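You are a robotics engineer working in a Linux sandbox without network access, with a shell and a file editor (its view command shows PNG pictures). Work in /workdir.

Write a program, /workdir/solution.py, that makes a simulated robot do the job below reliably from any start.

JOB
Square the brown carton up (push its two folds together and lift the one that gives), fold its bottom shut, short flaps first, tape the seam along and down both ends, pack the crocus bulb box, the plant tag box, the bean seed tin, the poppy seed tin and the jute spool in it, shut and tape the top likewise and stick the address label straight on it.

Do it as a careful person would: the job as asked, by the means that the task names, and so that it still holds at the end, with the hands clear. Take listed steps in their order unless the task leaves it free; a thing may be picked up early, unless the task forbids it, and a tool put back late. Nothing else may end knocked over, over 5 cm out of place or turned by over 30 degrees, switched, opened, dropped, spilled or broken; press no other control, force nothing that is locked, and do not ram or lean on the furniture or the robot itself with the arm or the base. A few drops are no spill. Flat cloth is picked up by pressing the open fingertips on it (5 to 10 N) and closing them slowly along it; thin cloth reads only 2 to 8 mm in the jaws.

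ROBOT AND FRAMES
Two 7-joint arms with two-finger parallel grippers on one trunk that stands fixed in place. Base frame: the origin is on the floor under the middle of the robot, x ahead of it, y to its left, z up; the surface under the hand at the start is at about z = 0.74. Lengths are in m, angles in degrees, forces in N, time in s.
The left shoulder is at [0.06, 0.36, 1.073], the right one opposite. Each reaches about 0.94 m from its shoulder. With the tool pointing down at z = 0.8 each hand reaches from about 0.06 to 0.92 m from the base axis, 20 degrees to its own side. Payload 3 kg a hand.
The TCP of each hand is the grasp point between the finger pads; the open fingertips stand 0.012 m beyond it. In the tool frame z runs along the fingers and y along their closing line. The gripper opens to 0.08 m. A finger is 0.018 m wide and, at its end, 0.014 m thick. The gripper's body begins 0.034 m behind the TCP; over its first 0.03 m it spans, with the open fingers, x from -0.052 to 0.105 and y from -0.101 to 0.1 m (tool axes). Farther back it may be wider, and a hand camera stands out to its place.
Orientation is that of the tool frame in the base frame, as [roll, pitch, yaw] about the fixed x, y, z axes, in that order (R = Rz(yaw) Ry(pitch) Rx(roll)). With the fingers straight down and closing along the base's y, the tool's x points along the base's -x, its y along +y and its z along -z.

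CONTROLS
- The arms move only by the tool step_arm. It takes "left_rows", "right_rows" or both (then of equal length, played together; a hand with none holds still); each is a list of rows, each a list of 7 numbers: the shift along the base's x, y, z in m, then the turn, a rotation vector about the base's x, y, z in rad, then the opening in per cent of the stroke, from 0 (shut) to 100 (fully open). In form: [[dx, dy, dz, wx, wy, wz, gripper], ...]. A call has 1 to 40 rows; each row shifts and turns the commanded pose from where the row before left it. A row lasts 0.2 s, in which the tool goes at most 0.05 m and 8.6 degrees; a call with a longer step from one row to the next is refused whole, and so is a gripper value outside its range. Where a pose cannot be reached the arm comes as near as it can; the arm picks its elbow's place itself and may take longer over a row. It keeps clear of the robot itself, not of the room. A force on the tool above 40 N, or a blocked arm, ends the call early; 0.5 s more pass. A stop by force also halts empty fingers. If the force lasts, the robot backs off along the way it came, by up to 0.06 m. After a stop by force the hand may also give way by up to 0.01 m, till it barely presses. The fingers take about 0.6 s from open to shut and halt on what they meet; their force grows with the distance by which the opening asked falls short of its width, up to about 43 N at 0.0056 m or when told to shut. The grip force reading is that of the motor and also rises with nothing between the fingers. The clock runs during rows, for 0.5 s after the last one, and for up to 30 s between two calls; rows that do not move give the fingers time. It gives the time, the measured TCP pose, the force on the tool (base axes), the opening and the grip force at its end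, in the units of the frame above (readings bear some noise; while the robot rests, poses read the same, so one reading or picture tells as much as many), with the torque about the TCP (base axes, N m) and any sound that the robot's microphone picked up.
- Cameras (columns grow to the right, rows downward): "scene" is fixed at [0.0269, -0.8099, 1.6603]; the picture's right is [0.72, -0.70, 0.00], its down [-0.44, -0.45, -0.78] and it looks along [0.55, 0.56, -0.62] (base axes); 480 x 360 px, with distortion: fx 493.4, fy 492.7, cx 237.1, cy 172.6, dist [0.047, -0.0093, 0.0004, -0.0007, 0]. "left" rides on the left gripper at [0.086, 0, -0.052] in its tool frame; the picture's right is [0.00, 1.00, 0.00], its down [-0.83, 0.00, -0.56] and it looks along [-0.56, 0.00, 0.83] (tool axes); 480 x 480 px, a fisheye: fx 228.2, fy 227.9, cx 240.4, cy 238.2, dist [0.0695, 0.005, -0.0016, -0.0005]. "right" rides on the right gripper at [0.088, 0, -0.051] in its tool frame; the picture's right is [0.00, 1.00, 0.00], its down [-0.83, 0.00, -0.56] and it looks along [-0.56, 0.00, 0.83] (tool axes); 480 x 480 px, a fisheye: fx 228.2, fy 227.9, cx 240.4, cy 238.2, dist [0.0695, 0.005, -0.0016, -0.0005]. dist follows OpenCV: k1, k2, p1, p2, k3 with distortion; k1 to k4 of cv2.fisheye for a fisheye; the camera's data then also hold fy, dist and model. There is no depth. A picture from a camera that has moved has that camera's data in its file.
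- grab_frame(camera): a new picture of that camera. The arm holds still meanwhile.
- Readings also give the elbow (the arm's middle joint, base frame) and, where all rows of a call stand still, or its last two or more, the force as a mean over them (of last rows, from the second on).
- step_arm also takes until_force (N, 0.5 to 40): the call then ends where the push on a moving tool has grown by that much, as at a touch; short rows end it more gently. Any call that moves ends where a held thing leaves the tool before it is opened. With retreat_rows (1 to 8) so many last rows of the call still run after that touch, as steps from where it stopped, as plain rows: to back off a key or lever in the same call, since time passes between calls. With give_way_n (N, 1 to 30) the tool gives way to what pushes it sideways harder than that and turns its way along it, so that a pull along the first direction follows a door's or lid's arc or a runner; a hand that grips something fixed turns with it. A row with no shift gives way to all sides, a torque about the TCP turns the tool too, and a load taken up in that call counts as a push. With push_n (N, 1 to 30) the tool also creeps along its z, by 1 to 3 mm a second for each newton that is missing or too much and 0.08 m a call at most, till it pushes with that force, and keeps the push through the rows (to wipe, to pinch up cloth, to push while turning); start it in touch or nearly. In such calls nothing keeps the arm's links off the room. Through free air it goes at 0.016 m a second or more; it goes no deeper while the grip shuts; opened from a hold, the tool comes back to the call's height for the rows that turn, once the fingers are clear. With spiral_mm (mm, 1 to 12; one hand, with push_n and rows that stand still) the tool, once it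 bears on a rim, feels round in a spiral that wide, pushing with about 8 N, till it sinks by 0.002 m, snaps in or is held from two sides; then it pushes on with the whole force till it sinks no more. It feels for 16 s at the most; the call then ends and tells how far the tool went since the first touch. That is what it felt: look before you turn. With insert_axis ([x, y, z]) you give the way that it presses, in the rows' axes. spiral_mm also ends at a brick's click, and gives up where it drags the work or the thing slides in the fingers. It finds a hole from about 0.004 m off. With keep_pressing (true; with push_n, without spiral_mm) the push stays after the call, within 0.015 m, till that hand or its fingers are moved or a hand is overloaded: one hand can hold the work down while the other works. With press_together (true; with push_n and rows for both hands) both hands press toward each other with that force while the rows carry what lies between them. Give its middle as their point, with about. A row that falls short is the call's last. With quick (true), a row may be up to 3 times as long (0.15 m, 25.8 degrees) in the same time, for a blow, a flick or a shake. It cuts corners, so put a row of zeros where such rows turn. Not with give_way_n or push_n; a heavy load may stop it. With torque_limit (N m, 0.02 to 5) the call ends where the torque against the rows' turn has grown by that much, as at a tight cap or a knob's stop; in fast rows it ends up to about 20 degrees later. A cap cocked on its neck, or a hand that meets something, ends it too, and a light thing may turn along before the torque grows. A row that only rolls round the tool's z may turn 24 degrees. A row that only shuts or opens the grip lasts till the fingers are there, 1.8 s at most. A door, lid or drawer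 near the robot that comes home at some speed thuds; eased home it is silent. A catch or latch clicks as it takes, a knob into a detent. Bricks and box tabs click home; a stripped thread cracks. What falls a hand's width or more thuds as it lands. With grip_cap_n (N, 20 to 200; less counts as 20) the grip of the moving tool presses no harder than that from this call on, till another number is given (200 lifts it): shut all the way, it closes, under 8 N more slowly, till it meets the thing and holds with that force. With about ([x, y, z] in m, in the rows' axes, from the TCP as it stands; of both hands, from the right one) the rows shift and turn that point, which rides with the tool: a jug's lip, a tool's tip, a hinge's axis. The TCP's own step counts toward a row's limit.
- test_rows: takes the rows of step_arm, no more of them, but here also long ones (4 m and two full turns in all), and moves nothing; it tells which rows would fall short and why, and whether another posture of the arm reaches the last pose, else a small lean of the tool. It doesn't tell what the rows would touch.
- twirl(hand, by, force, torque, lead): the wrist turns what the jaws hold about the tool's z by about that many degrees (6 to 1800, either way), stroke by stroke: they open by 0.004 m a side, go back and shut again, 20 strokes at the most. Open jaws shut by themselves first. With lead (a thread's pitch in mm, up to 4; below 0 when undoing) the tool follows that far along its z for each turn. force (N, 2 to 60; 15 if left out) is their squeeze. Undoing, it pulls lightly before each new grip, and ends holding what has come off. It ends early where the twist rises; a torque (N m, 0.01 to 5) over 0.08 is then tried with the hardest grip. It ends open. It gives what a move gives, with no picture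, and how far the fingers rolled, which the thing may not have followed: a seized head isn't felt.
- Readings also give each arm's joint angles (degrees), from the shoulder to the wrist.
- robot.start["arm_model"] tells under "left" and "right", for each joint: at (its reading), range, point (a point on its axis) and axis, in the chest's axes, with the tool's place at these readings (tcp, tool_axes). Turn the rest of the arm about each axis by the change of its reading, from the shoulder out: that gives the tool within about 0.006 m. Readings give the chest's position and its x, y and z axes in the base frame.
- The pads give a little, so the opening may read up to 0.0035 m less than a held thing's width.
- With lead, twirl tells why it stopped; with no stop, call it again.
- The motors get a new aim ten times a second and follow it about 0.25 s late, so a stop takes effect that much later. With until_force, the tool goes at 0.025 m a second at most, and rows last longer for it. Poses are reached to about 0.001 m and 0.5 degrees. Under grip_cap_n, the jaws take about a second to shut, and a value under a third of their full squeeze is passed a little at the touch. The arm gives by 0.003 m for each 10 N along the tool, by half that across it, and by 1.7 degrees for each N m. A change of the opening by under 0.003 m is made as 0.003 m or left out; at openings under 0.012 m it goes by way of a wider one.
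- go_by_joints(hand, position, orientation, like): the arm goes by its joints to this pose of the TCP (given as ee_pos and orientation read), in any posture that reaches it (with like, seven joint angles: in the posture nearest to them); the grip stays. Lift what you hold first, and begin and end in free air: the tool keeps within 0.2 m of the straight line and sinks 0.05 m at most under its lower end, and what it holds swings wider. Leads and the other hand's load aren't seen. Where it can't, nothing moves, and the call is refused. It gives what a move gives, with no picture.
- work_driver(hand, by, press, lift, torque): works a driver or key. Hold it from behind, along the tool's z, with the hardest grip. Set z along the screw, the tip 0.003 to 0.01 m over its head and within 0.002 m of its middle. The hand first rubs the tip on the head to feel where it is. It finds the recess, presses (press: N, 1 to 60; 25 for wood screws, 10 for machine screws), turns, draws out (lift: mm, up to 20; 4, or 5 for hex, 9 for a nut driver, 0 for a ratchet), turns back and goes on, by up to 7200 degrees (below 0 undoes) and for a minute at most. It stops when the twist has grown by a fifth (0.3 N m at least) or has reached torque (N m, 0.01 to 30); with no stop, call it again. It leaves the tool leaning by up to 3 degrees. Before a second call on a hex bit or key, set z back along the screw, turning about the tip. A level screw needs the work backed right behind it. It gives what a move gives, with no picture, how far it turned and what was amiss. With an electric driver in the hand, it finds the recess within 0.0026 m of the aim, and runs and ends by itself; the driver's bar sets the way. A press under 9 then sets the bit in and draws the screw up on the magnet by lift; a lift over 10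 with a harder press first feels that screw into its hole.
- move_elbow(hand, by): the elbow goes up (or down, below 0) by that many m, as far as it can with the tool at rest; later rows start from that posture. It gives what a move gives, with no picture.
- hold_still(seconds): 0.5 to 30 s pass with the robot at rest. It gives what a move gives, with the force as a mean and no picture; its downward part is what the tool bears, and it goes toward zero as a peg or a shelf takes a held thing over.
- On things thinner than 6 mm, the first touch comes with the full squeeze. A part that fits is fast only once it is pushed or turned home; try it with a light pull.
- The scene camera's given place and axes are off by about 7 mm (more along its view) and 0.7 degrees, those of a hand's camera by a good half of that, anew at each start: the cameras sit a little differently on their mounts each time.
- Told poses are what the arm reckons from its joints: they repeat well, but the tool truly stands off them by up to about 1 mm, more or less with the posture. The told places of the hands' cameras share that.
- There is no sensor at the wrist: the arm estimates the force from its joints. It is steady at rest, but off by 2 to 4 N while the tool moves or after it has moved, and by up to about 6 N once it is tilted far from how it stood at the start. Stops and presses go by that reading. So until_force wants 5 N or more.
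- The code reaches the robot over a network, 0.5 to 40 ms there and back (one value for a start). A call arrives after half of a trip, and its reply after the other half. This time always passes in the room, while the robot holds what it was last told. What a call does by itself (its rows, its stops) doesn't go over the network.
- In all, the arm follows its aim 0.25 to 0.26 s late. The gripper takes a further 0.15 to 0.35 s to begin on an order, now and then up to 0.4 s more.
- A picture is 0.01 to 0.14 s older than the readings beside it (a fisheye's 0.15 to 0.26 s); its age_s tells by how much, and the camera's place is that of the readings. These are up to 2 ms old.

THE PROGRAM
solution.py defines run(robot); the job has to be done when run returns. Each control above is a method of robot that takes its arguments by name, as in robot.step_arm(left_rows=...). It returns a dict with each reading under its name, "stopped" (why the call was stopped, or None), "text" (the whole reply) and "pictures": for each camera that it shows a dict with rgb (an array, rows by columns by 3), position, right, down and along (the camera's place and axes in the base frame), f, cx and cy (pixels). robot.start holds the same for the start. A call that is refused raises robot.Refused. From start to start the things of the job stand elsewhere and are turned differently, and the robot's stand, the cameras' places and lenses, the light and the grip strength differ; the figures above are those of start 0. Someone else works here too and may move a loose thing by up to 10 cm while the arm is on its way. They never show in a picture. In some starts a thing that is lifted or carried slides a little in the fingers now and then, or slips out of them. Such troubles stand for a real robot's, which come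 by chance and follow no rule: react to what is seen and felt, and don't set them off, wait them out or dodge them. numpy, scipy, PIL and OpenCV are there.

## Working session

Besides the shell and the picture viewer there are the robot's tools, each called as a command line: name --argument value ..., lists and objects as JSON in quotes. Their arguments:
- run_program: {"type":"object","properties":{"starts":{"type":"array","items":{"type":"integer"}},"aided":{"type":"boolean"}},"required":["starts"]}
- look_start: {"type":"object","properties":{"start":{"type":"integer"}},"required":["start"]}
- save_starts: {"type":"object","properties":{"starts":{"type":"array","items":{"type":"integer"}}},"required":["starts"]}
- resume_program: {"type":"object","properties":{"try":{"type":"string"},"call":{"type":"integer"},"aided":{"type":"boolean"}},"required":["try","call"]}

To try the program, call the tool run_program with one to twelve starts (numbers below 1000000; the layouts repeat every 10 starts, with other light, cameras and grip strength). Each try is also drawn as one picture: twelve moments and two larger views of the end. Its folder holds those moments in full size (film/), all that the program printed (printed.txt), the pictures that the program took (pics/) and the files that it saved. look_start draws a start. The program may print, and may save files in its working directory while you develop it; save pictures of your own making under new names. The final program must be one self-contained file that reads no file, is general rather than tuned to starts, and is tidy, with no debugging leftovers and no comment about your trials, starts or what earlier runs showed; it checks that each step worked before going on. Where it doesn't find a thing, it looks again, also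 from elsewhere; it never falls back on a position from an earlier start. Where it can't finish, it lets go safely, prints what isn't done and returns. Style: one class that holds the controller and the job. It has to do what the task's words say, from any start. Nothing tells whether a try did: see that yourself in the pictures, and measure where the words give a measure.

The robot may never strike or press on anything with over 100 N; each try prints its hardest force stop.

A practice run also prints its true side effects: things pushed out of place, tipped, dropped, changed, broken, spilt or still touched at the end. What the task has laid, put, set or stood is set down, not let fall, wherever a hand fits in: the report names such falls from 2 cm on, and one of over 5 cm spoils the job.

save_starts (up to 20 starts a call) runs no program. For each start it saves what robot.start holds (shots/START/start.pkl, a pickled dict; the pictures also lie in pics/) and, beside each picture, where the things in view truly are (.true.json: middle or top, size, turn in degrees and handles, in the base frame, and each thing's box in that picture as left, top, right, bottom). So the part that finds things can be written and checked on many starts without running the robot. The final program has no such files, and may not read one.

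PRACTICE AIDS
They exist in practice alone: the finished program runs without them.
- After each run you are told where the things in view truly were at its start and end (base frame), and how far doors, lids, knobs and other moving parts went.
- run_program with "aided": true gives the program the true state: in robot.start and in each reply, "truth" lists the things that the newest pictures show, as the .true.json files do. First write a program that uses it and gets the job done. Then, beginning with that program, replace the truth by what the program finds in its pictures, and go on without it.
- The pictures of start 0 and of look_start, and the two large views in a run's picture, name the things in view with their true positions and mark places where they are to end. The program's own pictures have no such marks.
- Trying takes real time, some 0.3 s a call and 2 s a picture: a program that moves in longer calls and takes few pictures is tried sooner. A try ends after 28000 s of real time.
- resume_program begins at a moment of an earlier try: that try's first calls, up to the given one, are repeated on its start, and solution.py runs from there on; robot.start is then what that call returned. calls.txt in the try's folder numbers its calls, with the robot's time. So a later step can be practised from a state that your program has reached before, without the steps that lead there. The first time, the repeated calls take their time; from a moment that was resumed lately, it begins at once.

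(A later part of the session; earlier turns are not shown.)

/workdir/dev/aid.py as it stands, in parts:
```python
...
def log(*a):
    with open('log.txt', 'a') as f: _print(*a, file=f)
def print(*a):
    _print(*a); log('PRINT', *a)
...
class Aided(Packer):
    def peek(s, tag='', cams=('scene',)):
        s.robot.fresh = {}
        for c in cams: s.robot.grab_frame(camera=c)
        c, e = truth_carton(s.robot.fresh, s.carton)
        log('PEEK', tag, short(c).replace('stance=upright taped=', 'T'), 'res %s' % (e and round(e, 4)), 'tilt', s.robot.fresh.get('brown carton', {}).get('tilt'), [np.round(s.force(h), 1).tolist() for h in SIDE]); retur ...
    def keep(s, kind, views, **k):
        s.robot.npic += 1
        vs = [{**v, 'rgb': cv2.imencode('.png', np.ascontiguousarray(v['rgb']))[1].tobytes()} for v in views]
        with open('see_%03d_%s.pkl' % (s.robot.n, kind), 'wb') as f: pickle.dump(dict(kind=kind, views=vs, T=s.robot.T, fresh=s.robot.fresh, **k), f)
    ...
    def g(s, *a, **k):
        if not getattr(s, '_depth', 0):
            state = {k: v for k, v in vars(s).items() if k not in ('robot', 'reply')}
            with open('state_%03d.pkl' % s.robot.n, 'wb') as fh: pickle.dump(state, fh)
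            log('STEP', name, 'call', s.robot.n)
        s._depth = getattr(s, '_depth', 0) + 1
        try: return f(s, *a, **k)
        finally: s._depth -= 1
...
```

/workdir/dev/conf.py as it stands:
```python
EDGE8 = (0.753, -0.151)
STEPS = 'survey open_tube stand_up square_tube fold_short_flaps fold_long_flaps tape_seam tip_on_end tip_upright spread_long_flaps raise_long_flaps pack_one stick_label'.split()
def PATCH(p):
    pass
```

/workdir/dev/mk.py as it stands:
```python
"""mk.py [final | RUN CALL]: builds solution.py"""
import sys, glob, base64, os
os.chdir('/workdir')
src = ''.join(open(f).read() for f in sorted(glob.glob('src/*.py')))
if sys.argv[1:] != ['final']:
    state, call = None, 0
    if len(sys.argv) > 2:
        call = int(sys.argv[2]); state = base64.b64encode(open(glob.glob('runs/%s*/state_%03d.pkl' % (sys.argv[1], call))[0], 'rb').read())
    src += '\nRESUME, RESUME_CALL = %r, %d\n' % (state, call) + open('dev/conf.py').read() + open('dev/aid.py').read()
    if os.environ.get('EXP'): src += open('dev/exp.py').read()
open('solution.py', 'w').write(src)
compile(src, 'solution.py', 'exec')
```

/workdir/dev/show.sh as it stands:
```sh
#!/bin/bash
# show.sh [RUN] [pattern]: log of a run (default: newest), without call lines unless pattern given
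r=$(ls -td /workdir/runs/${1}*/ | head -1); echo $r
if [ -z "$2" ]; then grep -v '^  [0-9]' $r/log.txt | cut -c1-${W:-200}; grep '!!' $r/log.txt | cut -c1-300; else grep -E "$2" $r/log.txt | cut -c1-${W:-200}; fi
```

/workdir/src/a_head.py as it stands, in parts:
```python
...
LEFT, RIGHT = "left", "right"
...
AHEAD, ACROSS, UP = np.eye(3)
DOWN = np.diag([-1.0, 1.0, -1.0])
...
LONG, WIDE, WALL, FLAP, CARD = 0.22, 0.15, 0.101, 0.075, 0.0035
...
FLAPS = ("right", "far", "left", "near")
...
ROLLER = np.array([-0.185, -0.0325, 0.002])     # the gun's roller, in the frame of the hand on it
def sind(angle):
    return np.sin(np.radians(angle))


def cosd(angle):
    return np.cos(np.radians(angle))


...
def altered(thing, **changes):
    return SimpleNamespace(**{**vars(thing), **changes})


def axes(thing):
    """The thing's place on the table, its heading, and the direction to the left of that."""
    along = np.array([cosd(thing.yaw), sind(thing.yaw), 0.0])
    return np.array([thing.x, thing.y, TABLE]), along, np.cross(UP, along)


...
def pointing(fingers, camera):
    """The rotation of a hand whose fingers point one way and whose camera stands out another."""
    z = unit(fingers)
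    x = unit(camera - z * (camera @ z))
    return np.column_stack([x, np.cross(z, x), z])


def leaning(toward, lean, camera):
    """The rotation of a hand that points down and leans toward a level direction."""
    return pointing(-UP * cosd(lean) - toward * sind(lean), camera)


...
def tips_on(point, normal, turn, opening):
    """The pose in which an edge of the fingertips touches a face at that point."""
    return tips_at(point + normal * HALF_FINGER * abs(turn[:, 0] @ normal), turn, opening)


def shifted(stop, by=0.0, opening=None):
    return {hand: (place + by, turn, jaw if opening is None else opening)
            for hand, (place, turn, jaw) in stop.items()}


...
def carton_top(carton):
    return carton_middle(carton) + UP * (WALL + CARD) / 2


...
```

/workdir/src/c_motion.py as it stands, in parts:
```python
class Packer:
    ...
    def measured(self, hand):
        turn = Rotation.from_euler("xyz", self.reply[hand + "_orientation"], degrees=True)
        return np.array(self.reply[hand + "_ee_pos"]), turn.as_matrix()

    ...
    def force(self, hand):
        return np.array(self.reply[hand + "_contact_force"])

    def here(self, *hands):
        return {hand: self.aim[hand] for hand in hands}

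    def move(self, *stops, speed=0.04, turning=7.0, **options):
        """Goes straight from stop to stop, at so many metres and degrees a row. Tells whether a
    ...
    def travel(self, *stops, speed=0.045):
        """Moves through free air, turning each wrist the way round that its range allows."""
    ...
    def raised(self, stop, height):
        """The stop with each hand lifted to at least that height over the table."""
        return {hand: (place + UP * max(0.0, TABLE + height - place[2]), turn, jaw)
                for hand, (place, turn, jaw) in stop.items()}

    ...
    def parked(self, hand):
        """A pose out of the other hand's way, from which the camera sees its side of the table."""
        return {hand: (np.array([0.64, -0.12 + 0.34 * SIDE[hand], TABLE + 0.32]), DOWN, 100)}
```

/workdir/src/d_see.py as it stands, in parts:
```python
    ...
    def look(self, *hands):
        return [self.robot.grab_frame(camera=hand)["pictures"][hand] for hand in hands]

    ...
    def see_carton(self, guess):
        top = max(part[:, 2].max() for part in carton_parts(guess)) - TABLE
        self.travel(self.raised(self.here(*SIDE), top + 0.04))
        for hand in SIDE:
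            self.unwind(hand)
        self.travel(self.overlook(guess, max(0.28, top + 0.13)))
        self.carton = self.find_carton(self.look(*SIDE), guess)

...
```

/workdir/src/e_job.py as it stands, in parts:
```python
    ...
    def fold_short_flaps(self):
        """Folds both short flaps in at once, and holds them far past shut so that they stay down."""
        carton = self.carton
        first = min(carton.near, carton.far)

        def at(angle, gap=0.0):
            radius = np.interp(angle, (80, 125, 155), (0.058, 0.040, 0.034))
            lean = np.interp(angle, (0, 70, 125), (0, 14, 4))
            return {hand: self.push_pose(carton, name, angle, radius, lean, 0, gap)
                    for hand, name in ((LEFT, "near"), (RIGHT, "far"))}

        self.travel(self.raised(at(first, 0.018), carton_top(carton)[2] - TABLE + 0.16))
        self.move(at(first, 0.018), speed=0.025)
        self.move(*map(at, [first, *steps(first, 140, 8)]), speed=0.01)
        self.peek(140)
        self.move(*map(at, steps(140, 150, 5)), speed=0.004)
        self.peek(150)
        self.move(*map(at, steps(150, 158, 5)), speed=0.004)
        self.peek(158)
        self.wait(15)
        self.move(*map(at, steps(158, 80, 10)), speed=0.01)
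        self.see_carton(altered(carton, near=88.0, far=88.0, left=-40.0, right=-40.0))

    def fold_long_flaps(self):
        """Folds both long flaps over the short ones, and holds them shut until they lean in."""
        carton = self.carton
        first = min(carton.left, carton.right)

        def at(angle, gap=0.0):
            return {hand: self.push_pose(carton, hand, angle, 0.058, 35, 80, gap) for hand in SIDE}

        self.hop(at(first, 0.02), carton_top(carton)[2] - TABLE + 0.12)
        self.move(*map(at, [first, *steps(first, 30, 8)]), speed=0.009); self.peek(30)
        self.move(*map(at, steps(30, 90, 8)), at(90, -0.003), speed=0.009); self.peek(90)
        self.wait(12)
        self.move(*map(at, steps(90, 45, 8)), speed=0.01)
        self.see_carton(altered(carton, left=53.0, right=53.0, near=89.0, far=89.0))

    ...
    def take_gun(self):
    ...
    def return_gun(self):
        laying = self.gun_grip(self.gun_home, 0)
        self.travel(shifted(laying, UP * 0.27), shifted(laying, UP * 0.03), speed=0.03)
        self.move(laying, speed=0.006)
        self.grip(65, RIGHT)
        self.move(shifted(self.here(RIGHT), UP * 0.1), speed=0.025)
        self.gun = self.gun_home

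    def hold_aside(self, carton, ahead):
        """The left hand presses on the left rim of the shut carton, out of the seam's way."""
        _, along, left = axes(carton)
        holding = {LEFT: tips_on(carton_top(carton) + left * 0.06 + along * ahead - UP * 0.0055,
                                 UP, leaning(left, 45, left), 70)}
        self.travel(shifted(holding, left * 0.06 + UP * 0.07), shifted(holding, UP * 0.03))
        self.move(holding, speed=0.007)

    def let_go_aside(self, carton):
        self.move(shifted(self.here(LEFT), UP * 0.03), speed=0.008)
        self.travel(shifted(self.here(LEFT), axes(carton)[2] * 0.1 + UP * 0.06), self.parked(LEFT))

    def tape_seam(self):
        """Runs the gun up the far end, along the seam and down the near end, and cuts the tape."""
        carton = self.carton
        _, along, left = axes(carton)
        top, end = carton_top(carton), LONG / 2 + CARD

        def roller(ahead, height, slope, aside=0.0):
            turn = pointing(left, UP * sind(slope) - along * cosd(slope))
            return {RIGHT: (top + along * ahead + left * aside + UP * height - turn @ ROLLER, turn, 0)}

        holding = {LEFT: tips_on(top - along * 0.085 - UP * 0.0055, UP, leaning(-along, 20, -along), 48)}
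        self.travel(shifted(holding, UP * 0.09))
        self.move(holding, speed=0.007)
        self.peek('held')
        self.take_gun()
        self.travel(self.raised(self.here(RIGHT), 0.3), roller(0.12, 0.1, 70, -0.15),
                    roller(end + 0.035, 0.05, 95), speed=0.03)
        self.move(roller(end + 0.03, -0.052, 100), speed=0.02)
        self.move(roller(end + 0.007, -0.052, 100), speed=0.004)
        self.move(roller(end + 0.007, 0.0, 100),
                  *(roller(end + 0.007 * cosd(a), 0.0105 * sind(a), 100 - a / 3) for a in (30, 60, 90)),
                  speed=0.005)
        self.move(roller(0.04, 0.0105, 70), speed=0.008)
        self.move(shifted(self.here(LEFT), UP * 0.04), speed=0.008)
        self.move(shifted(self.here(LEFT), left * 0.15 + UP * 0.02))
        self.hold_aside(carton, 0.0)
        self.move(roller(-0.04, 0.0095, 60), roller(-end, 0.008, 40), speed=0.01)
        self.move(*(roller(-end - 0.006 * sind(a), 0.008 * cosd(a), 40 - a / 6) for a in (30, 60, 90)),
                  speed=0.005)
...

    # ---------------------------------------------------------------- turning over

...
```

```bash
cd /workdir
python3 - <<'E'
import re
s=open('src/e_job.py').read()
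a=s.index('    def hold_aside'); b=s.index('    # ---------------------------------------------------------------- turning over')
s=s[:a]+'''    def hold_aside(self, carton, ahead):
        """The left hand presses on the left rim of the shut carton, out of the seam's way."""
        _, along, left = axes(carton)
        holding = {LEFT: tips_on(carton_top(carton) + left * 0.06 + along * ahead - UP * 0.009,
                                 UP, leaning(left, 23, left), 90)}
        self.travel(shifted(holding, left * 0.06 + UP * 0.07), shifted(holding, UP * 0.03))
        self.move(holding, speed=0.007)

    def let_go_aside(self, carton):
        self.move(shifted(self.here(LEFT), UP * 0.03), speed=0.008)
        self.travel(shifted(self.here(LEFT), axes(carton)[2] * 0.1 + UP * 0.06), self.parked(LEFT))

    def tape_seam(self):
        """Runs the gun up the far end, along the seam and down the near end, and cuts the tape."""
        carton = self.carton
        _, along, left = axes(carton)
        top, end = carton_top(carton), LONG / 2 + CARD

        def roller(ahead, height, slope, aside=0.0):
            turn = pointing(left, UP * sind(slope) - along * cosd(slope))
            return {RIGHT: (top + along * ahead + left * aside + UP * height - turn @ ROLLER, turn, 0)}

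        holding = {LEFT: tips_on(top - along * 0.085 - UP * 0.009, UP, leaning(-along, 20, -along), 48)}
        self.travel(shifted(holding, UP * 0.09))
        self.move(holding, speed=0.007)
        self.take_gun()
        self.travel(self.raised(self.here(RIGHT), 0.3), roller(0.12, 0.1, 70, -0.15),
                    roller(end + 0.035, 0.05, 95), speed=0.03)
        self.move(roller(end + 0.03, -0.06, 100), speed=0.02); self.feel()
        self.move(roller(end + 0.004, -0.06, 100), speed=0.004); self.feel()
        self.move(roller(end + 0.004, 0.0, 100), speed=0.005); self.feel()
        self.move(*(roller(end - 0.004 + 0.008 * cosd(a), 0.007 * sind(a), 100 - a / 3) for a in (30, 60, 90)),
                  speed=0.004); self.feel()
        self.move(roller(0.04, 0.008, 70), speed=0.008); self.feel()
        self.move(shifted(self.here(LEFT), UP * 0.04), speed=0.008)
        self.move(shifted(self.here(LEFT), left * 0.15 + UP * 0.02))
        self.hold_aside(carton, 0.0); self.feel()
        self.move(roller(0.0, 0.007, 45), roller(0.004 - end, 0.005, 25), speed=0.01); self.feel()
        self.move(*(roller(0.004 - end - 0.011 * sind(a), 0.011 * cosd(a) - 0.006, 25) for a in (30, 60, 90)),
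                  speed=0.004); self.feel()
        self.move(roller(-end - 0.007, -0.03, 25), speed=0.005); self.feel()
        self.move(roller(-end - 0.007, -0.062, 25), speed=0.005); self.feel(); self.peek()
        self.move(roller(-end - 0.007, -0.062, 52), speed=0.005, turning=4); self.feel()
        if "snap" not in self.reply["text"]:
            print("the tape was not heard to part")
        self.move(roller(-end - 0.04, -0.062, 52), speed=0.008); self.feel()
        self.move(roller(-end - 0.04, 0.06, 70), speed=0.02)
        self.let_go_aside(carton)
        self.return_gun()
        self.see_carton(altered(carton, **dict.fromkeys(FLAPS, 90.0)))

'''+s[b:]
s=s.replace('''        self.peek(140)\n''','').replace('''        self.peek(150)\n''','').replace('''        self.peek(158)\n''','').replace('; self.peek(30)','').replace('; self.peek(90)','')
open('src/e_job.py','w').write(s)
s=open('dev/aid.py').read()
s=s.replace("    def keep(s,","""    def feel(s, tag=''):
        _, along, left = axes(s.carton); top = carton_top(s.carton)
        p, R = s.measured(RIGHT); c = p + R @ ROLLER - top; f = s.force(RIGHT); g = s.force(LEFT); t = np.array(s.reply['right_torque']); a = s.aim[RIGHT][0] + s.aim[RIGHT][1] @ ROLLER - top
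        log('FEEL', tag, np.round(np.array([c @ along, c @ left, c[2]]) * 1000, 1), 'give', np.round(np.array([(c - a) @ along, (c - a)[2]]) * 1000, 1), 'F', np.round([f @ along, f[2]], 1), 'tq %.2f' % (t @ left), 'FL', np.round([g @ along, g[2]], 1), [l for l in s.reply['text'].split('\\n') if 'heard' in l])
    def keep(s,""")
open('dev/aid.py','w').write(s)
E
python3 dev/mk.py 059 87
```

```text
(no output)
```

resume_program --try "059_start6" --call 87 --aided true

```text
start 6: the program ran to its end; ended at 294 s after 33 calls; force stops 0; side effects: none; picture: runs/062_start6/film.png
truly, at the start (base frame, m): brown carton middle [0.626, -0.173, 0.742], turned -84.0 degrees; crocus bulb box middle [0.869, -0.008, 0.76], turned -49.0 degrees; brown carton inside top [0.582, -0.178, 0.818], turned -84.0 degrees; plant tag box middle [0.745, 0.189, 0.752], turned 18.0 degrees; bean seed tin middle [0.597, 0.163, 0.756], turned 68.0 degrees; poppy seed tin middle [0.841, 0.138, 0.754], turned 164.0 degrees; jute spool middle [0.836, -0.171, 0.76], turned 46.0 degrees; address label middle [0.922, -0.396, 0.815], turned -90.0 degrees; brown carton back bottom flap middle [0.554, -0.332, 0.751], turned to 0.0 degrees (shut 90.0, open 0.0); brown carton front bottom flap middle [0.538, -0.183, 0.742], turned to 0.0 degrees (shut 90.0, open 0.0); brown carton left bottom flap middle [0.538, -0.147, 0.748], turned to 0.0 degrees (shut 90.0, open 0.0); brown carton back wall middle [0.642, -0.322, 0.751], turned to 178.0 degrees (shut 90.0, open 0.0); brown carton left top flap middle [0.707, -0.129, 0.748], turned to 0.0 degrees (shut 90.0, open 0.0); brown carton left wall middle [0.622, -0.138, 0.748], turned to 2.0 degrees (shut 90.0,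 open 0.0); brown carton right wall middle [0.646, -0.357, 0.744], turned to 2.0 degrees (shut 90.0, open 0.0); brown carton front top flap middle [0.714, -0.163, 0.742], turned to 0.0 degrees (shut 90.0, open 0.0)
truly, at the end (base frame, m): brown carton middle [0.614, -0.211, 0.866], turned -17.0 degrees; crocus bulb box middle [0.869, -0.008, 0.76], turned -49.0 degrees; brown carton inside top [0.637, -0.138, 0.911], turned -17.0 degrees; plant tag box middle [0.745, 0.189, 0.752], turned 18.0 degrees; bean seed tin middle [0.597, 0.163, 0.756], turned 68.0 degrees; poppy seed tin middle [0.841, 0.138, 0.754], turned 164.0 degrees; jute spool middle [0.836, -0.171, 0.76], turned 46.0 degrees; address label middle [0.922, -0.396, 0.815], turned -90.0 degrees; green tape gun middle [0.737, -0.643, 0.769], turned -6.0 degrees; brown carton back wall middle [0.665, -0.066, 0.866], turned to 92.3 degrees (shut 90.0, open 0.0); label feeder middle [0.948, -0.396, 0.777], turned -90.0 degrees; brown carton back bottom flap middle [0.653, -0.102, 0.917], turned to 90.3 degrees (shut 90.0, open 0.0); brown carton left bottom flap middle [0.569, -0.118, 0.912], turned to 92.1 degrees (shut 90.0, open 0.0); brown carton left wall middle [0.533, -0.105, 0.866], turned to 87.7 degrees (shut 90.0, open 0.0); brown carton back top flap middle [0.664, -0.067, 0.778], turned to 1.2 degrees (shut 90.0, open 0.0); brown carton right bottom flap middle [0.71, -0.159, 0.913], turned to 90.0 degrees (shut 90.0, open 0.0)
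truly, parts that move: brown carton back bottom flap turns from 90 (shut) to 0 (open) degrees: 0 at the start, 0 to 90.4 on the way, 90.3 at the end; brown carton front bottom flap turns from 90 (shut) to 0 (open) degrees: 0 at the start, 0 to 90.3 on the way, 90.3 at the end; brown carton left bottom flap turns from 90 (shut) to 0 (open) degrees: 0 at the start, 0 to 92.1 on the way, 92.1 at the end; brown carton back wall turns from 90 (shut) to 0 (open) degrees: 178 at the start, 92.2 to 178 on the way, 92.3 at the end; brown carton left top flap turns from 90 (shut) to 0 (open) degrees: 0 at the start, 0 to 0 on the way, 0 at the end; brown carton left wall turns from 90 (shut) to 0 (open) degrees: 2 at the start, 2 to 87.8 on the way, 87.7 at the end; brown carton right wall turns from 90 (shut) to 0 (open) degrees: 2 at the start, 2 to 87.8 on the way, 87.7 at the end; brown carton front top flap turns from 90 (shut) to 0 (open) degrees: 0 at the start, 0 to 1.4 on the way, 1.1 at the end
```

```bash
cd /workdir; dev/show.sh
```

```text
/workdir/runs/062_start6/
STEP tape_seam call 87
   STALE green tape gun
SEE gun x=0.6875 y=-0.6262 yaw=-8.0 was x=0.6875 y=-0.6262 yaw=-8.0
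FEEL  [144.1  -0.2 -59.3] give [0.6 0.7] F [ 0.1 -2.6] tq 0.06 FL [-2.9 14.2] []
FEEL  [124.4  -1.6 -60.8] give [ 6.9 -0.8] F [ 4.1 -5.6] tq -0.81 FL [-4.9 14.7] []
FEEL  [120.1  -2.1   0.8] give [2.6 0.8] F [ 2.7 -1.1] tq -0.36 FL [-2.2 14. ] ['heard: rip, rip']
FEEL  [109.5  -1.4   9.4] give [-0.   2.4] F [1.3 2.7] tq -0.33 FL [-1.  13.6] []
FEEL  [39.8 -1.   9.6] give [-0.2  1.6] F [0.8 3. ] tq -0.25 FL [-1.4 13.7] ['heard: rip']
FEEL  [40.1 -0.5  9.6] give [0.1 1.6] F [0.8 2.6] tq -0.25 FL [-6.3 15.8] []
FEEL  [-108.6   -0.7    9.9] give [0.9 4.9] F [1.8 1.9] tq -1.03 FL [-5.6 15.5] ['heard: rip, rip, rip, rip, rip']
FEEL  [-123.7    0.3   -8.3] give [-3.2 -2.3] F [-2.5 -4.5] tq 0.34 FL [-2.8 14.9] ['heard: rip']
FEEL  [-123.6    0.3  -32.5] give [-3.1 -2.5] F [-3.8 -2.8] tq 0.35 FL [-3.1 15.3] []
FEEL  [-123.4    0.4  -64.8] give [-2.9 -2.8] F [-4.  -4.9] tq 0.42 FL [-3.1 15.2] []
PEEK  x=0.6385 y=-0.1389 yaw=-17.5 shear=87.7 TFalse right=90.3 far=90.1 left=90.3 near=92.1 res 0.0012 tilt 90 [[-3.1, 0.6, 15.2], [-3.0, 4.1, -4.9]]
FEEL  [-126.5   -0.3  -63.8] give [-6.  -1.8] F [-7.1 -1.9] tq 0.63 FL [ 0.9 14. ] ['heard: snap']
FEEL  [-154.3    0.9  -62.6] give [-0.8 -0.6] F [ 0.7 -4.3] tq 0.23 FL [ 0.9 13.6] []
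EXC   File "solution.py", line 642, in return_gun
    self.travel(shifted(laying, UP * 0.27), shifted(laying, UP * 0.03), speed=0.03)
    ~~~~~~~~~~~^^^^^^^^^^^^^^^^^^^^^^^^^^^^^^^^^^^^^^^^^^^^^^^^^^^^^^^^^^^^^^^^^^^^
  File "solution.py", line 347, in travel
    self.move(*path, speed=speed, turning=8.3)
    ~~~~~~~~~^^^^^^^^^^^^^^^^^^^^^^^^^^^^^^^^^
  File "solution.py", line 310, in move
    raise RuntimeError(f"a move ended early ({stopped or 'out of reach'})")
RuntimeError: a move ended early (stopped in row 31 (right hand): the held thing left the tool; the commanded pose is now the measured one)

END 120
  100 tape_seam:678 t245 r [812,-196,1096] F[4,3,-1] w22.1 j[0,36,-1,86,98,78,66] !! ['heard: rip, rip']
  102 tape_seam:681 t253 r [644,-146,1112] F[2,2,3] w22.1 j[2,8,2,124,104,75,25] !! ['heard: rip']
  107 tape_seam:685 t268 r [383,-70,1032] F[2,1,2] w22.1 j[12,-18,12,167,127,73,-40] !! ['heard: rip, rip, rip, rip, rip']
  108 tape_seam:686 t270 r [373,-66,1020] F[-1,5,-4] w21.9 j[13,-17,12,168,128,74,-40] !! ['heard: rip']
  112 tape_seam:690 t278 r [435,-85,1022] F[-6,4,-2] w22.1 j[9,-8,8,159,120,75,-11] !! ['heard: snap']
  117 return_gun:642 t294 r [687,-626,800] F[0,1,1] w0.0 j[-15,44,-9,95,9,42,-21] !! ['stopped in row 31 (right hand): the held thing left the tool; the commanded pose is now the measured one']
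```

View /workdir/runs/062_start6/film.png

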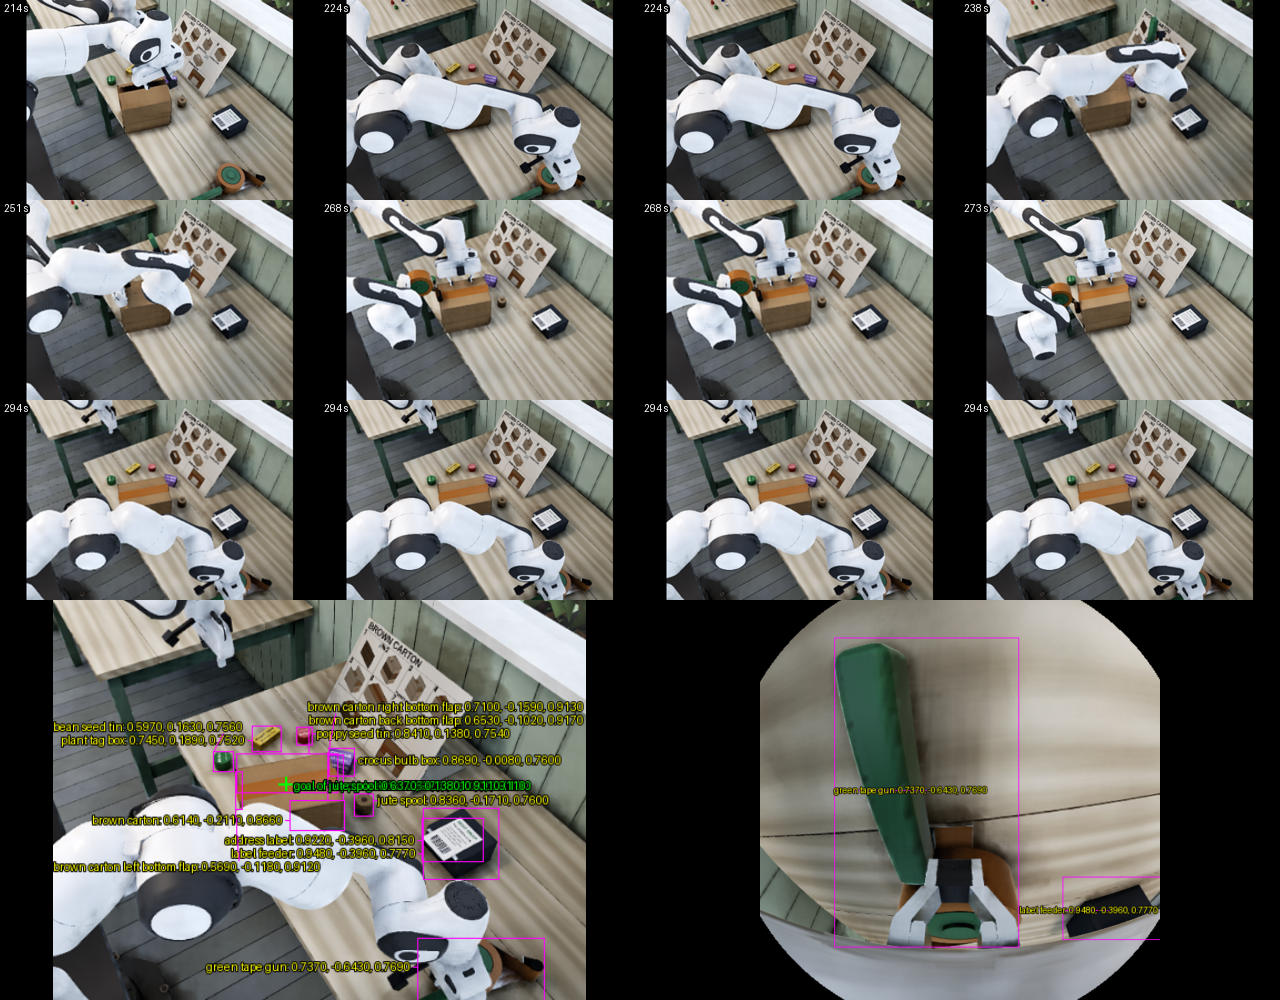

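```bash
cd /workdir; dev/show.sh 062 '^  1[01][0-9]' | tail -12; ls runs/062_start6 runs/062_start6/film runs/062_start6/pics; tail -8 runs/062_start6/calls.txt | cut -c1-200; dev/show.sh 059 '^  1[012][0-9]' | tail -8
```

```text
  105 hold_aside:653 t260 l [655,-80,956] F[1,0,1] w72.0 j[10,42,30,83,4,53,-77] 
  106 hold_aside:654 t262 l [655,-81,934] F[-6,2,16] w71.3 j[10,44,30,84,4,50,-78] 
  107 tape_seam:685 t268 r [383,-70,1032] F[2,1,2] w22.1 j[12,-18,12,167,127,73,-40] !! ['heard: rip, rip, rip, rip, rip']
  108 tape_seam:686 t270 r [373,-66,1020] F[-1,5,-4] w21.9 j[13,-17,12,168,128,74,-40] !! ['heard: rip']
  109 tape_seam:688 t271 r [373,-67,996] F[-3,4,-3] w21.9 j[12,-11,12,168,128,77,-44] 
  110 tape_seam:689 t273 r [373,-67,963] F[-3,4,-5] w21.9 j[11,-3,12,166,128,80,-50] 
  112 tape_seam:690 t278 r [435,-85,1022] F[-6,4,-2] w22.1 j[9,-8,8,159,120,75,-11] !! ['heard: snap']
  113 tape_seam:693 t279 r [405,-76,1021] F[1,2,-4] w22.1 j[11,-12,10,164,124,75,-13] 
  114 tape_seam:694 t281 r [458,-91,1162] F[1,3,-5] w22.1 j[11,-26,6,154,114,66,27] 
  115 let_go_aside:657 t282 l [655,-81,955] F[-2,0,2] w72.0 j[10,42,30,83,4,53,-77] 
  116 let_go_aside:658 t287 l [638,219,1061] F[-1,-2,-1] w80.0 j[4,8,10,110,-1,62,14] 
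  117 return_gun:642 t294 r [687,-626,800] F[0,1,1] w0.0 j[-15,44,-9,95,9,42,-21] !! ['stopped in row 31 (right hand): the held thing left the tool; the commanded pose is now the measured one']
runs/062_start6:
calls.txt
film
film.png
log.txt
pics
printed.txt
see_092_gun.pkl
solution.py
state_087.pkl

runs/062_start6/film:
00_214s.png
01_224s.png
02_224s.png
03_238s.png
04_251s.png
05_268s.png
06_268s.png
07_273s.png
08_294s.png
09_294s.png
10_294s.png
11_294s.png

runs/062_start6/pics:
114_right.json
114_right.png
118_right.json
118_right.png
119_scene.json
119_scene.png
141_scene.json
141_scene.png
149_scene.json
149_scene.png
150_left.json
150_left.png
151_right.json
151_right.png
113 279.0 s step_arm
114 281.1 s step_arm
115 282.5 s step_arm
116 287.0 s step_arm
117 293.9 s step_arm
118 293.9 s grab_frame
119 294.0 s grab_frame
120 294.0 s grab_frame
  109 tape_seam:692 t271 r [375,-68,996] F[1,3,-3] w22.1 j[12,-11,12,167,128,77,-45] 
  110 tape_seam:693 t272 r [375,-68,964] F[0,3,-6] w22.1 j[11,-3,12,166,128,80,-51] 
  111 tape_seam:694 t276 r [431,-84,1018] F[-1,3,-5] w22.1 j[9,-8,9,160,121,75,-15] 
  112 tape_seam:697 t278 r [406,-76,1021] F[1,2,-3] w22.1 j[11,-12,10,164,124,75,-13] 
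  113 tape_seam:698 t280 r [460,-91,1162] F[0,3,-4] w22.1 j[10,-25,6,153,113,66,27] 
  114 let_go_aside:660 t281 l [656,-77,961] F[-1,0,0] w55.9 j[0,44,38,88,26,49,-96] 
  115 let_go_aside:661 t286 l [639,219,1063] F[0,0,-1] w80.0 j[1,8,13,109,-2,62,15] 
  116 return_gun:645 t292 r [688,-626,900] F[1,2,0] w0.0 j[-14,35,-10,95,8,51,-19] !! ['heard: snap, thud', 'stopped in row 28 (right hand): the held thing left the tool; the commanded pose is now the
```

```bash
cd /workdir; python3 - <<'E'
import cv2, numpy as np
ims=[cv2.imread('runs/062_start6/'+f) for f in ('film/05_268s.png','film/07_273s.png','pics/141_scene.png','pics/149_scene.png')]
print([i.shape for i in ims])
o=[cv2.resize(i[90:250,70:280],None,fx=3,fy=3,interpolation=cv2.INTER_CUBIC) for i in ims]
cv2.imwrite('v/m.png',np.vstack([np.hstack(o[:2]),np.hstack(o[2:])]))
E
```

```text
[(400, 640, 3), (400, 640, 3), (360, 480, 3), (360, 480, 3)]
```

View /workdir/v/m.png

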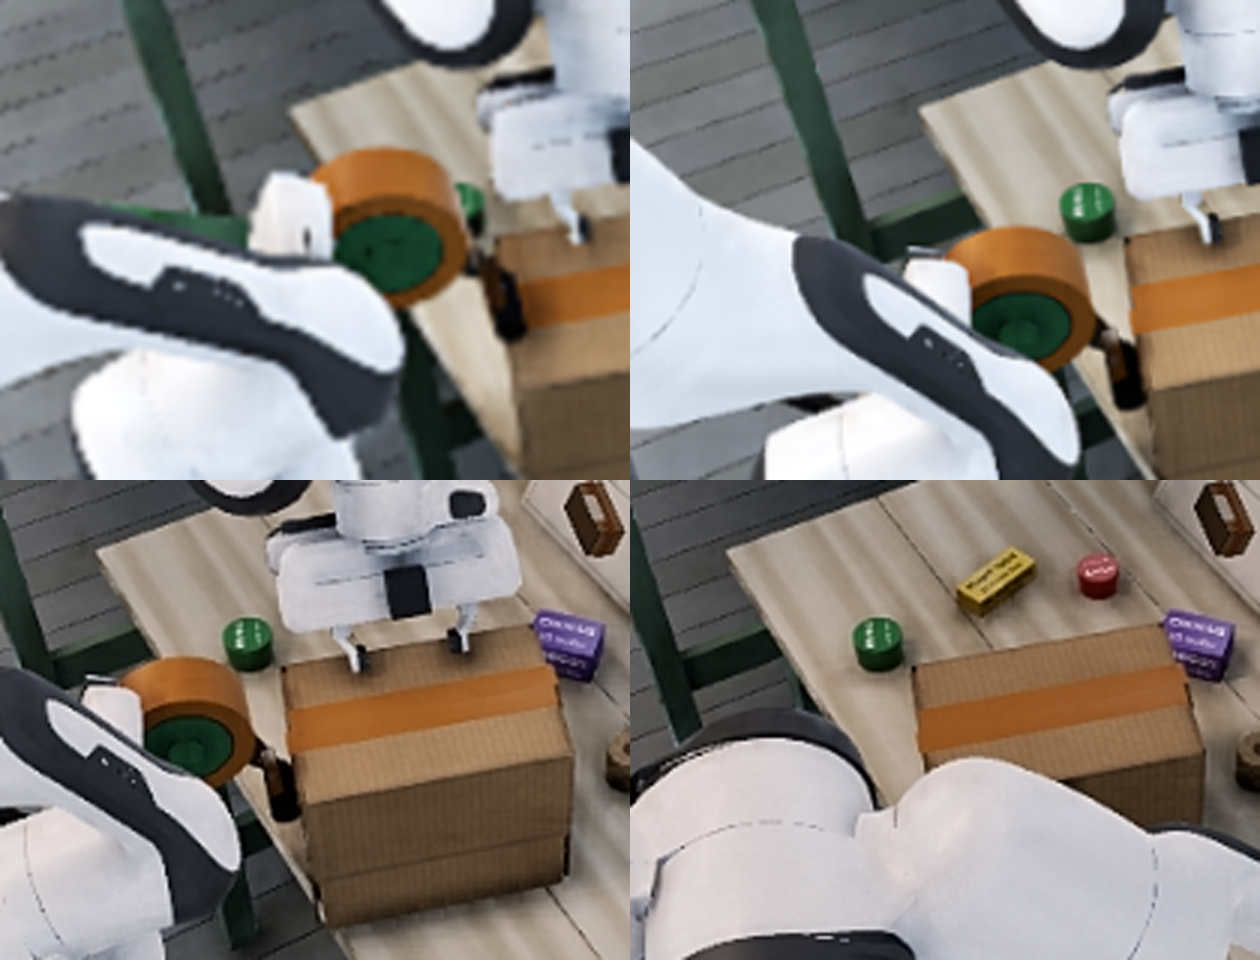

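```bash
cd /workdir; python3 - <<'E'
s=open('src/e_job.py').read()
a=s.index("        self.move(*(roller(0.004 - end - 0.011"); b=s.index('        if "snap" not in')
s=s[:a]+'''        self.move(*(roller(0.004 - end - 0.007 * sind(a), 0.011 * cosd(a) - 0.006, 25) for a in (30, 60, 90)),
                  speed=0.004); self.feel()
        for z in (-0.02, -0.035, -0.05, -0.062):
            self.move(roller(-end - 0.003, z, 25), speed=0.005); self.feel()
        self.move(roller(-end - 0.006, -0.062, 52), speed=0.005, turning=4); self.feel()
'''+s[b:]
s=s.replace('''        self.return_gun()
        self.see_carton(altered(carton, **dict''','''        self.return_gun()
        self.travel({RIGHT: (np.array([0.62, -0.5, 1.05]), DOWN, 100)}, {RIGHT: (top - along * 0.19 - left * 0.02 + UP * 0.06, pointing(-UP, -along), 100)}); self.look(RIGHT)
        self.see_carton(altered(carton, **dict''')
open('src/e_job.py','w').write(s)
E
python3 dev/mk.py 059 87
```

```text
(no output)
```

resume_program --try "059_start6" --call 87 --aided true

```text
start 6: the program ran to its end; ended at 507 s after 145 calls; force stops 0; side effects: none; picture: runs/063_start6/film.png
truly, at the start (base frame, m): brown carton middle [0.626, -0.173, 0.742], turned -84.0 degrees; crocus bulb box middle [0.869, -0.008, 0.76], turned -49.0 degrees; brown carton inside top [0.582, -0.178, 0.818], turned -84.0 degrees; plant tag box middle [0.745, 0.189, 0.752], turned 18.0 degrees; bean seed tin middle [0.597, 0.163, 0.756], turned 68.0 degrees; poppy seed tin middle [0.841, 0.138, 0.754], turned 164.0 degrees; jute spool middle [0.836, -0.171, 0.76], turned 46.0 degrees; address label middle [0.922, -0.396, 0.815], turned -90.0 degrees; brown carton back bottom flap middle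 [0.554, -0.332, 0.751], turned to 0.0 degrees (shut 90.0, open 0.0); brown carton front bottom flap middle [0.538, -0.183, 0.742], turned to 0.0 degrees (shut 90.0, open 0.0); brown carton left bottom flap middle [0.538, -0.147, 0.748], turned to 0.0 degrees (shut 90.0, open 0.0); brown carton back wall middle [0.642, -0.322, 0.751], turned to 178.0 degrees (shut 90.0, open 0.0); brown carton left top flap middle [0.707, -0.129, 0.748], turned to 0.0 degrees (shut 90.0, open 0.0); brown carton left wall middle [0.622, -0.138, 0.748], turned to 2.0 degrees (shut 90.0, open 0.0); brown carton right wall middle [0.646, -0.357, 0.744], turned to 2.0 degrees (shut 90.0, open 0.0); brown carton front top flap middle [0.714, -0.163, 0.742], turned to 0.0 degrees (shut 90.0, open 0.0)
truly, at the end (base frame, m): brown carton middle [0.62, -0.129, 0.792], turned 162.0 degrees; crocus bulb box middle [0.869, -0.008, 0.76], turned -49.0 degrees; brown carton inside top [0.644, -0.056, 0.748], turned 162.0 degrees; plant tag box middle [0.59, -0.039, 0.759], turned 162.0 degrees; bean seed tin middle [0.656, -0.009, 0.76], turned -36.0 degrees; poppy seed tin middle [0.666, -0.065, 0.76], turned 132.0 degrees; jute spool middle [0.625, -0.097, 0.764], turned -33.0 degrees; address label middle [0.922, -0.396, 0.815], turned -90.0 degrees; brown carton front top flap middle [0.609, -0.162, 0.859], turned to -65.1 degrees (shut 90.0, open 0.0); brown carton back top flap middle [0.674, 0.051, 0.859], turned to -64.6 degrees (shut 90.0, open 0.0); brown carton left top flap middle [0.747, -0.09, 0.877], turned to 1.0 degrees (shut 90.0, open 0.0); brown carton right top flap middle [0.536, -0.02, 0.877], turned to 1.4 degrees (shut 90.0, open 0.0); brown carton back wall middle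 [0.663, 0.019, 0.792], turned to 92.3 degrees (shut 90.0, open 0.0); brown carton left wall middle [0.748, -0.09, 0.792], turned to 87.7 degrees (shut 90.0, open 0.0); brown carton right wall middle [0.535, -0.02, 0.792], turned to 87.7 degrees (shut 90.0, open 0.0); brown carton front bottom flap middle [0.632, -0.093, 0.742], turned to 90.3 degrees (shut 90.0, open 0.0)
truly, parts that move: brown carton back bottom flap turns from 90 (shut) to 0 (open) degrees: 0 at the start, 0 to 90.4 on the way, 90.2 at the end; brown carton front bottom flap turns from 90 (shut) to 0 (open) degrees: 0 at the start, 0 to 90.4 on the way, 90.3 at the end; brown carton left bottom flap turns from 90 (shut) to 0 (open) degrees: 0 at the start, 0 to 92.1 on the way, 90 at the end; brown carton back wall turns from 90 (shut) to 0 (open) degrees: 178 at the start, 92.2 to 178 on the way, 92.3 at the end; brown carton left top flap turns from 90 (shut) to 0 (open) degrees: 0 at the start, 0 to 1 on the way, 1 at the end; brown carton left wall turns from 90 (shut) to 0 (open) degrees: 2 at the start, 2 to 87.8 on the way, 87.7 at the end; brown carton right wall turns from 90 (shut) to 0 (open) degrees: 2 at the start, 2 to 87.8 on the way, 87.7 at the end; brown carton front top flap turns from 90 (shut) to 0 (open) degrees: 0 at the start, -66.7 to 11.7 on the way, -65.1 at the end
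the tape was not heard to part
```

```bash
cd /workdir; dev/show.sh | grep -v 'heard: rip.*\]$.*j\['; python3 dev/vis.py last 6 0.45
```

```text
/workdir/runs/063_start6/
STEP tape_seam call 87
   STALE green tape gun
SEE gun x=0.6875 y=-0.6262 yaw=-8.0 was x=0.6875 y=-0.6262 yaw=-8.0
FEEL  [143.7  -0.7 -59.8] give [0.2 0.2] F [-0.6 -2.8] tq 0.03 FL [-2.5 14.6] []
FEEL  [124.8  -1.7 -61. ] give [ 7.3 -1. ] F [ 4.1 -4.2] tq -0.86 FL [-3.3 14.3] []
FEEL  [122.5  -1.6  -0.1] give [ 5.  -0.1] F [ 2.7 -2.4] tq -0.35 FL [-1.3 13.9] ['heard: rip, rip']
FEEL  [113.3  -0.7   9.8] give [3.8 2.8] F [3. 3.] tq -0.64 FL [-1.1 13.8] []
FEEL  [41.4  0.3 10.6] give [1.4 2.6] F [1.  4.4] tq -0.37 FL [-0.6 13.4] ['heard: rip']
FEEL  [40.8  0.3 10.7] give [0.8 2.7] F [1.2 4.1] tq -0.26 FL [-4.9 15. ] []
FEEL  [-107.4   -0.1   10.5] give [2.1 5.5] F [1.6 1.4] tq -0.89 FL [-4.8 15.6] ['heard: rip, rip, rip, rip, rip']
FEEL  [-114.4    1.7    3.6] give [2.1 9.6] F [-2.4  6.1] tq -1.36 FL [-4.  14.7] []
FEEL  [-113.1    1.8   -9.2] give [ 3.4 10.8] F [-1.1  7.2] tq -1.47 FL [-4.2 15. ] []
FEEL  [-112.2    1.8  -23.4] give [ 4.3 11.6] F [-0.6  7.7] tq -1.65 FL [-4.4 15.3] ['heard: rip']
FEEL  [-111.5    2.2  -36.5] give [ 5.  13.5] F [-1.7  7.2] tq -1.84 FL [-4.  14.7] []
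FEEL  [-110.9    1.7  -47.4] give [ 5.6 14.6] F [-2.5  8.7] tq -2.05 FL [-4.  14.9] []
FEEL  [-107.9    2.7  -48.5] give [11.6 13.5] F [-1.  13.3] tq -2.64 FL [-2.9 14. ] ['heard: rip, rip']
PRINT the tape was not heard to part
FEEL  [-141.1    0.8  -48.9] give [12.4 13.1] F [ 2.5 11.1] tq -2.52 FL [-3.8 14.9] ['heard: rip']
SEE x=0.6375 y=-0.1386 yaw=-17.3 shear=87.6 stance=upright taped=False right=90.4 far=90.5 left=90.3 near=92.1 res 0.0013  off -0.6 3.4 -1.1
STEP tip_on_end call 127
SEE x=0.6452 y=-0.1422 yaw=-15.7 shear=92.4 stance=on end taped=True right=1.2 far=0.0 left=0.7 near=0.7 res 0.0068  off -0.3 -2.2 0.3
STEP tip_upright call 140
SEE x=0.6416 y=-0.1380 yaw=-18.4 shear=92.3 stance=upright taped=True right=1.4 far=0.0 left=1.4 near=0.7 res 0.0008  off 1.6 2.0 -2.4
STEP spread_long_flaps call 152
SEE x=0.6416 y=-0.1361 yaw=-18.4 shear=92.3 stance=upright taped=True right=-65.2 far=0.0 left=-64.5 near=0.6 res 0.0009  off 0.0 1.9 -0.0
STEP pack_one call 159
SEE bean seed tin x=0.5970 y=0.1630 yaw=68.0 axis=2 was x=0.5970 y=0.1630 yaw=68.0 axis=2
SEE x=0.6416 y=-0.1361 yaw=-18.4 shear=92.3 stance=upright taped=True right=-65.2 far=0.0 left=-64.5 near=0.6 res 0.0009  off 0.0 0.0 0.0
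STEP pack_one call 174
SEE plant tag box x=0.7450 y=0.1890 yaw=18.0 axis=None was x=0.7450 y=0.1890 yaw=18.0 axis=None
SEE x=0.6412 y=-0.1361 yaw=-18.4 shear=92.3 stance=upright taped=True right=-65.2 far=0.0 left=-64.5 near=0.6 res 0.0009  off -0.4 0.0 -0.0
STEP pack_one call 189
SEE x=0.6415 y=-0.0551 yaw=-18.4 shear=92.3 stance=upright taped=True right=-65.1 far=1.0 left=-64.5 near=1.4 res 0.0011  off 1.5 4.9 -2.4
STEP pack_one call 199
SEE jute spool x=0.8360 y=-0.1710 yaw=46.0 axis=2 was x=0.8360 y=-0.1710 yaw=46.0 axis=2
SEE x=0.6415 y=-0.0551 yaw=-18.4 shear=92.3 stance=upright taped=True right=-65.1 far=1.0 left=-64.5 near=1.4 res 0.0011  off 0.0 0.0 0.0
STEP pack_one call 214
SEE poppy seed tin x=0.8410 y=0.1380 yaw=164.0 axis=2 was x=0.8410 y=0.1380 yaw=164.0 axis=2
SEE x=0.6415 y=-0.0551 yaw=-18.4 shear=92.3 stance=upright taped=True right=-65.1 far=1.0 left=-64.6 near=1.4 res 0.0009  off -0.0 -0.0 0.0
STEP pack_one call 229
EXC   File "solution.py", line 1070, in g
    try: return f(s, *a, **k)
                ~^^^^^^^^^^^^
  File "solution.py", line 848, in pack_one
    stand, plan = self.plan_packing()
                  ~~~~~~~~~~~~~~~~~^^
  File "solution.py", line 845, in plan_packing
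    raise RuntimeError("no hand can get at the " + " or the ".join(self.goods))
RuntimeError: no hand can get at the crocus bulb box

END 232
  100 tape_seam:678 t245 r [813,-196,1096] F[4,3,-2] w22.1 j[-2,37,0,85,98,77,66] !! ['heard: rip, rip']
  102 tape_seam:681 t253 r [644,-146,1113] F[2,3,4] w22.1 j[2,9,2,124,104,75,25] !! ['heard: rip']
  107 tape_seam:685 t268 r [384,-70,1031] F[2,2,1] w22.1 j[12,-18,12,167,126,73,-40] !! ['heard: rip, rip, rip, rip, rip']
  110 tape_seam:689 t272 r [377,-67,994] F[0,4,8] w26.0 j[12,-10,12,167,128,77,-49] !! ['heard: rip']
  113 tape_seam:690 t278 r [436,-84,1027] F[0,4,13] w32.9 j[9,-9,8,159,120,76,-17] !! ['heard: rip, rip']
  114 tape_seam:693 t280 r [405,-76,1027] F[3,2,11] w33.1 j[11,-13,10,164,124,75,-17] !! ['heard: rip']
  115 tape_seam:694 t282 r [458,-93,1162] F[0,2,-4] w22.1 j[11,-26,6,154,113,66,28] !! ['heard: rip']
  118 return_gun:642 t295 r [686,-626,800] F[0,1,-4] w22.1 j[-15,44,-9,95,9,42,-21] !! ['heard: snap']
/workdir/runs/063_start6 ['114_right', '118_right', '119_scene', '155_right', '158_left', '159_right', '172_left', '173_right', '174_scene', '186_left', '187_right', '194_left', '195_right', '197_left', '210_left', '211_right', '213_left', '226_left', '227_right', '237_left', '238_right', '240_right', '253_left', '254_right', '256_left', '269_left', '270_right', '271_scene', '272_left', '273_right']
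```

View /workdir/v/m.png

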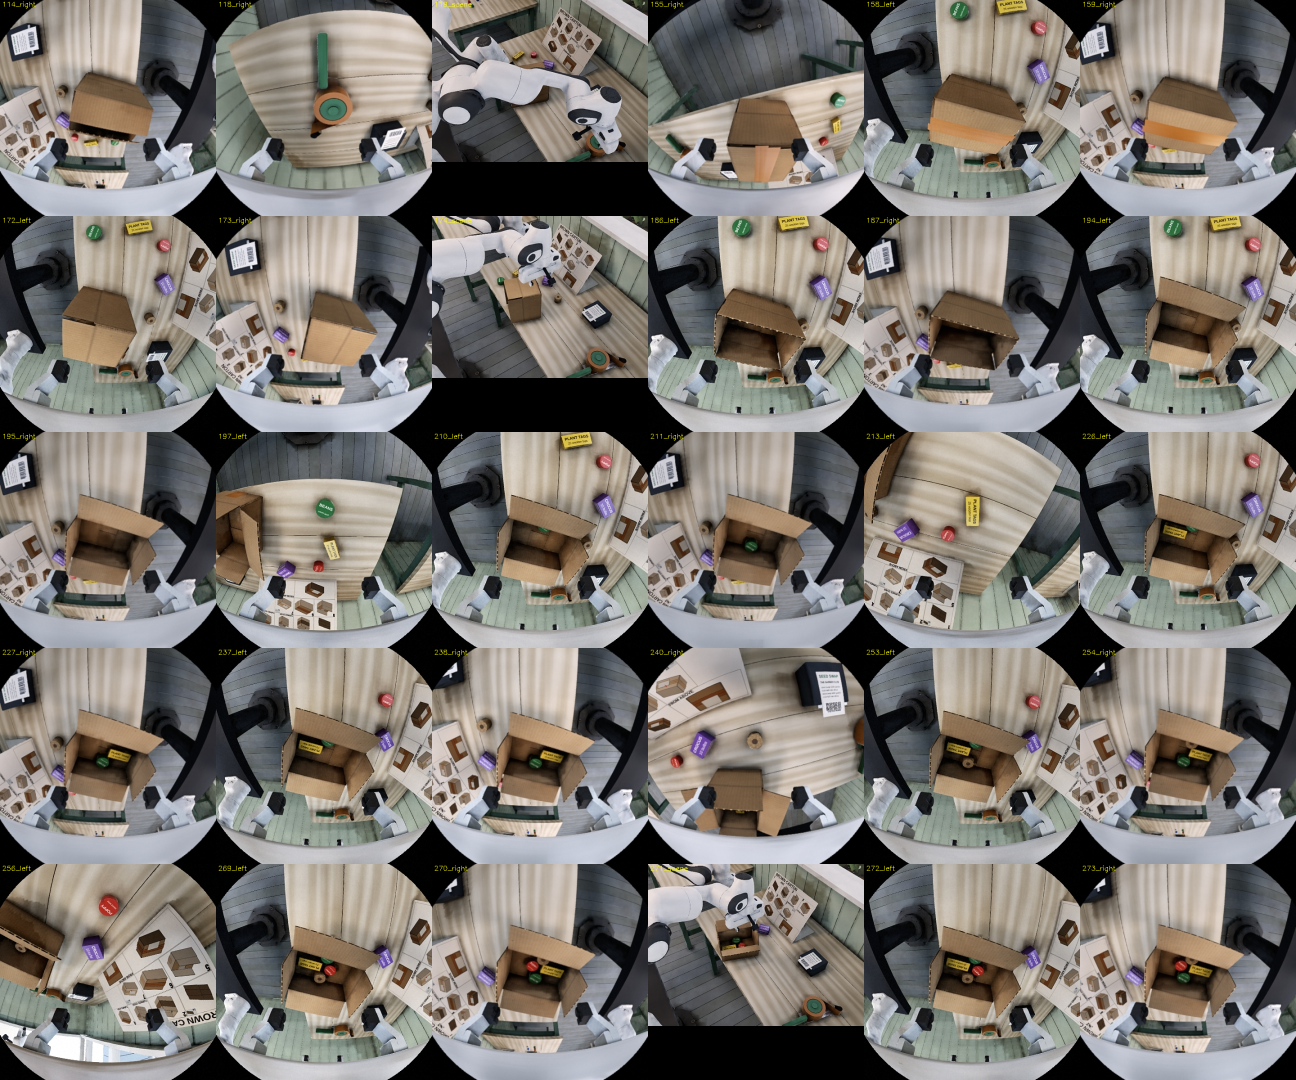

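```bash
cd /workdir; python3 - <<'E'
s=open('src/e_job.py').read()
a=s.index("        self.move(*(roller(0.004 - end - 0.007"); b=s.index('        if "snap" not in')
s=s[:a]+'''        self.move(*(roller(0.004 - end - 0.013 * sind(a), 0.012 * cosd(a) - 0.006, 25) for a in (30, 60, 90)),
                  speed=0.004); self.feel()
        self.move(roller(-end - 0.008, -0.01, 25), speed=0.004); self.feel()
        self.move(roller(-end - 0.003, -0.01, 25), speed=0.004); self.feel()
        for z in (-0.02, -0.035, -0.05, -0.062):
            self.move(roller(-end - 0.003, z, 25), speed=0.005); self.feel()
        self.move(roller(-end - 0.006, -0.062, 52), speed=0.005, turning=4); self.feel()
'''+s[b:]
s=s.replace("self.look(RIGHT)\n        self.see_carton(altered(carton, **dict","self.look(RIGHT); raise SystemExit\n        self.see_carton(altered(carton, **dict")
open('src/e_job.py','w').write(s)
E
python3 dev/mk.py 059 87
```

```text
(no output)
```

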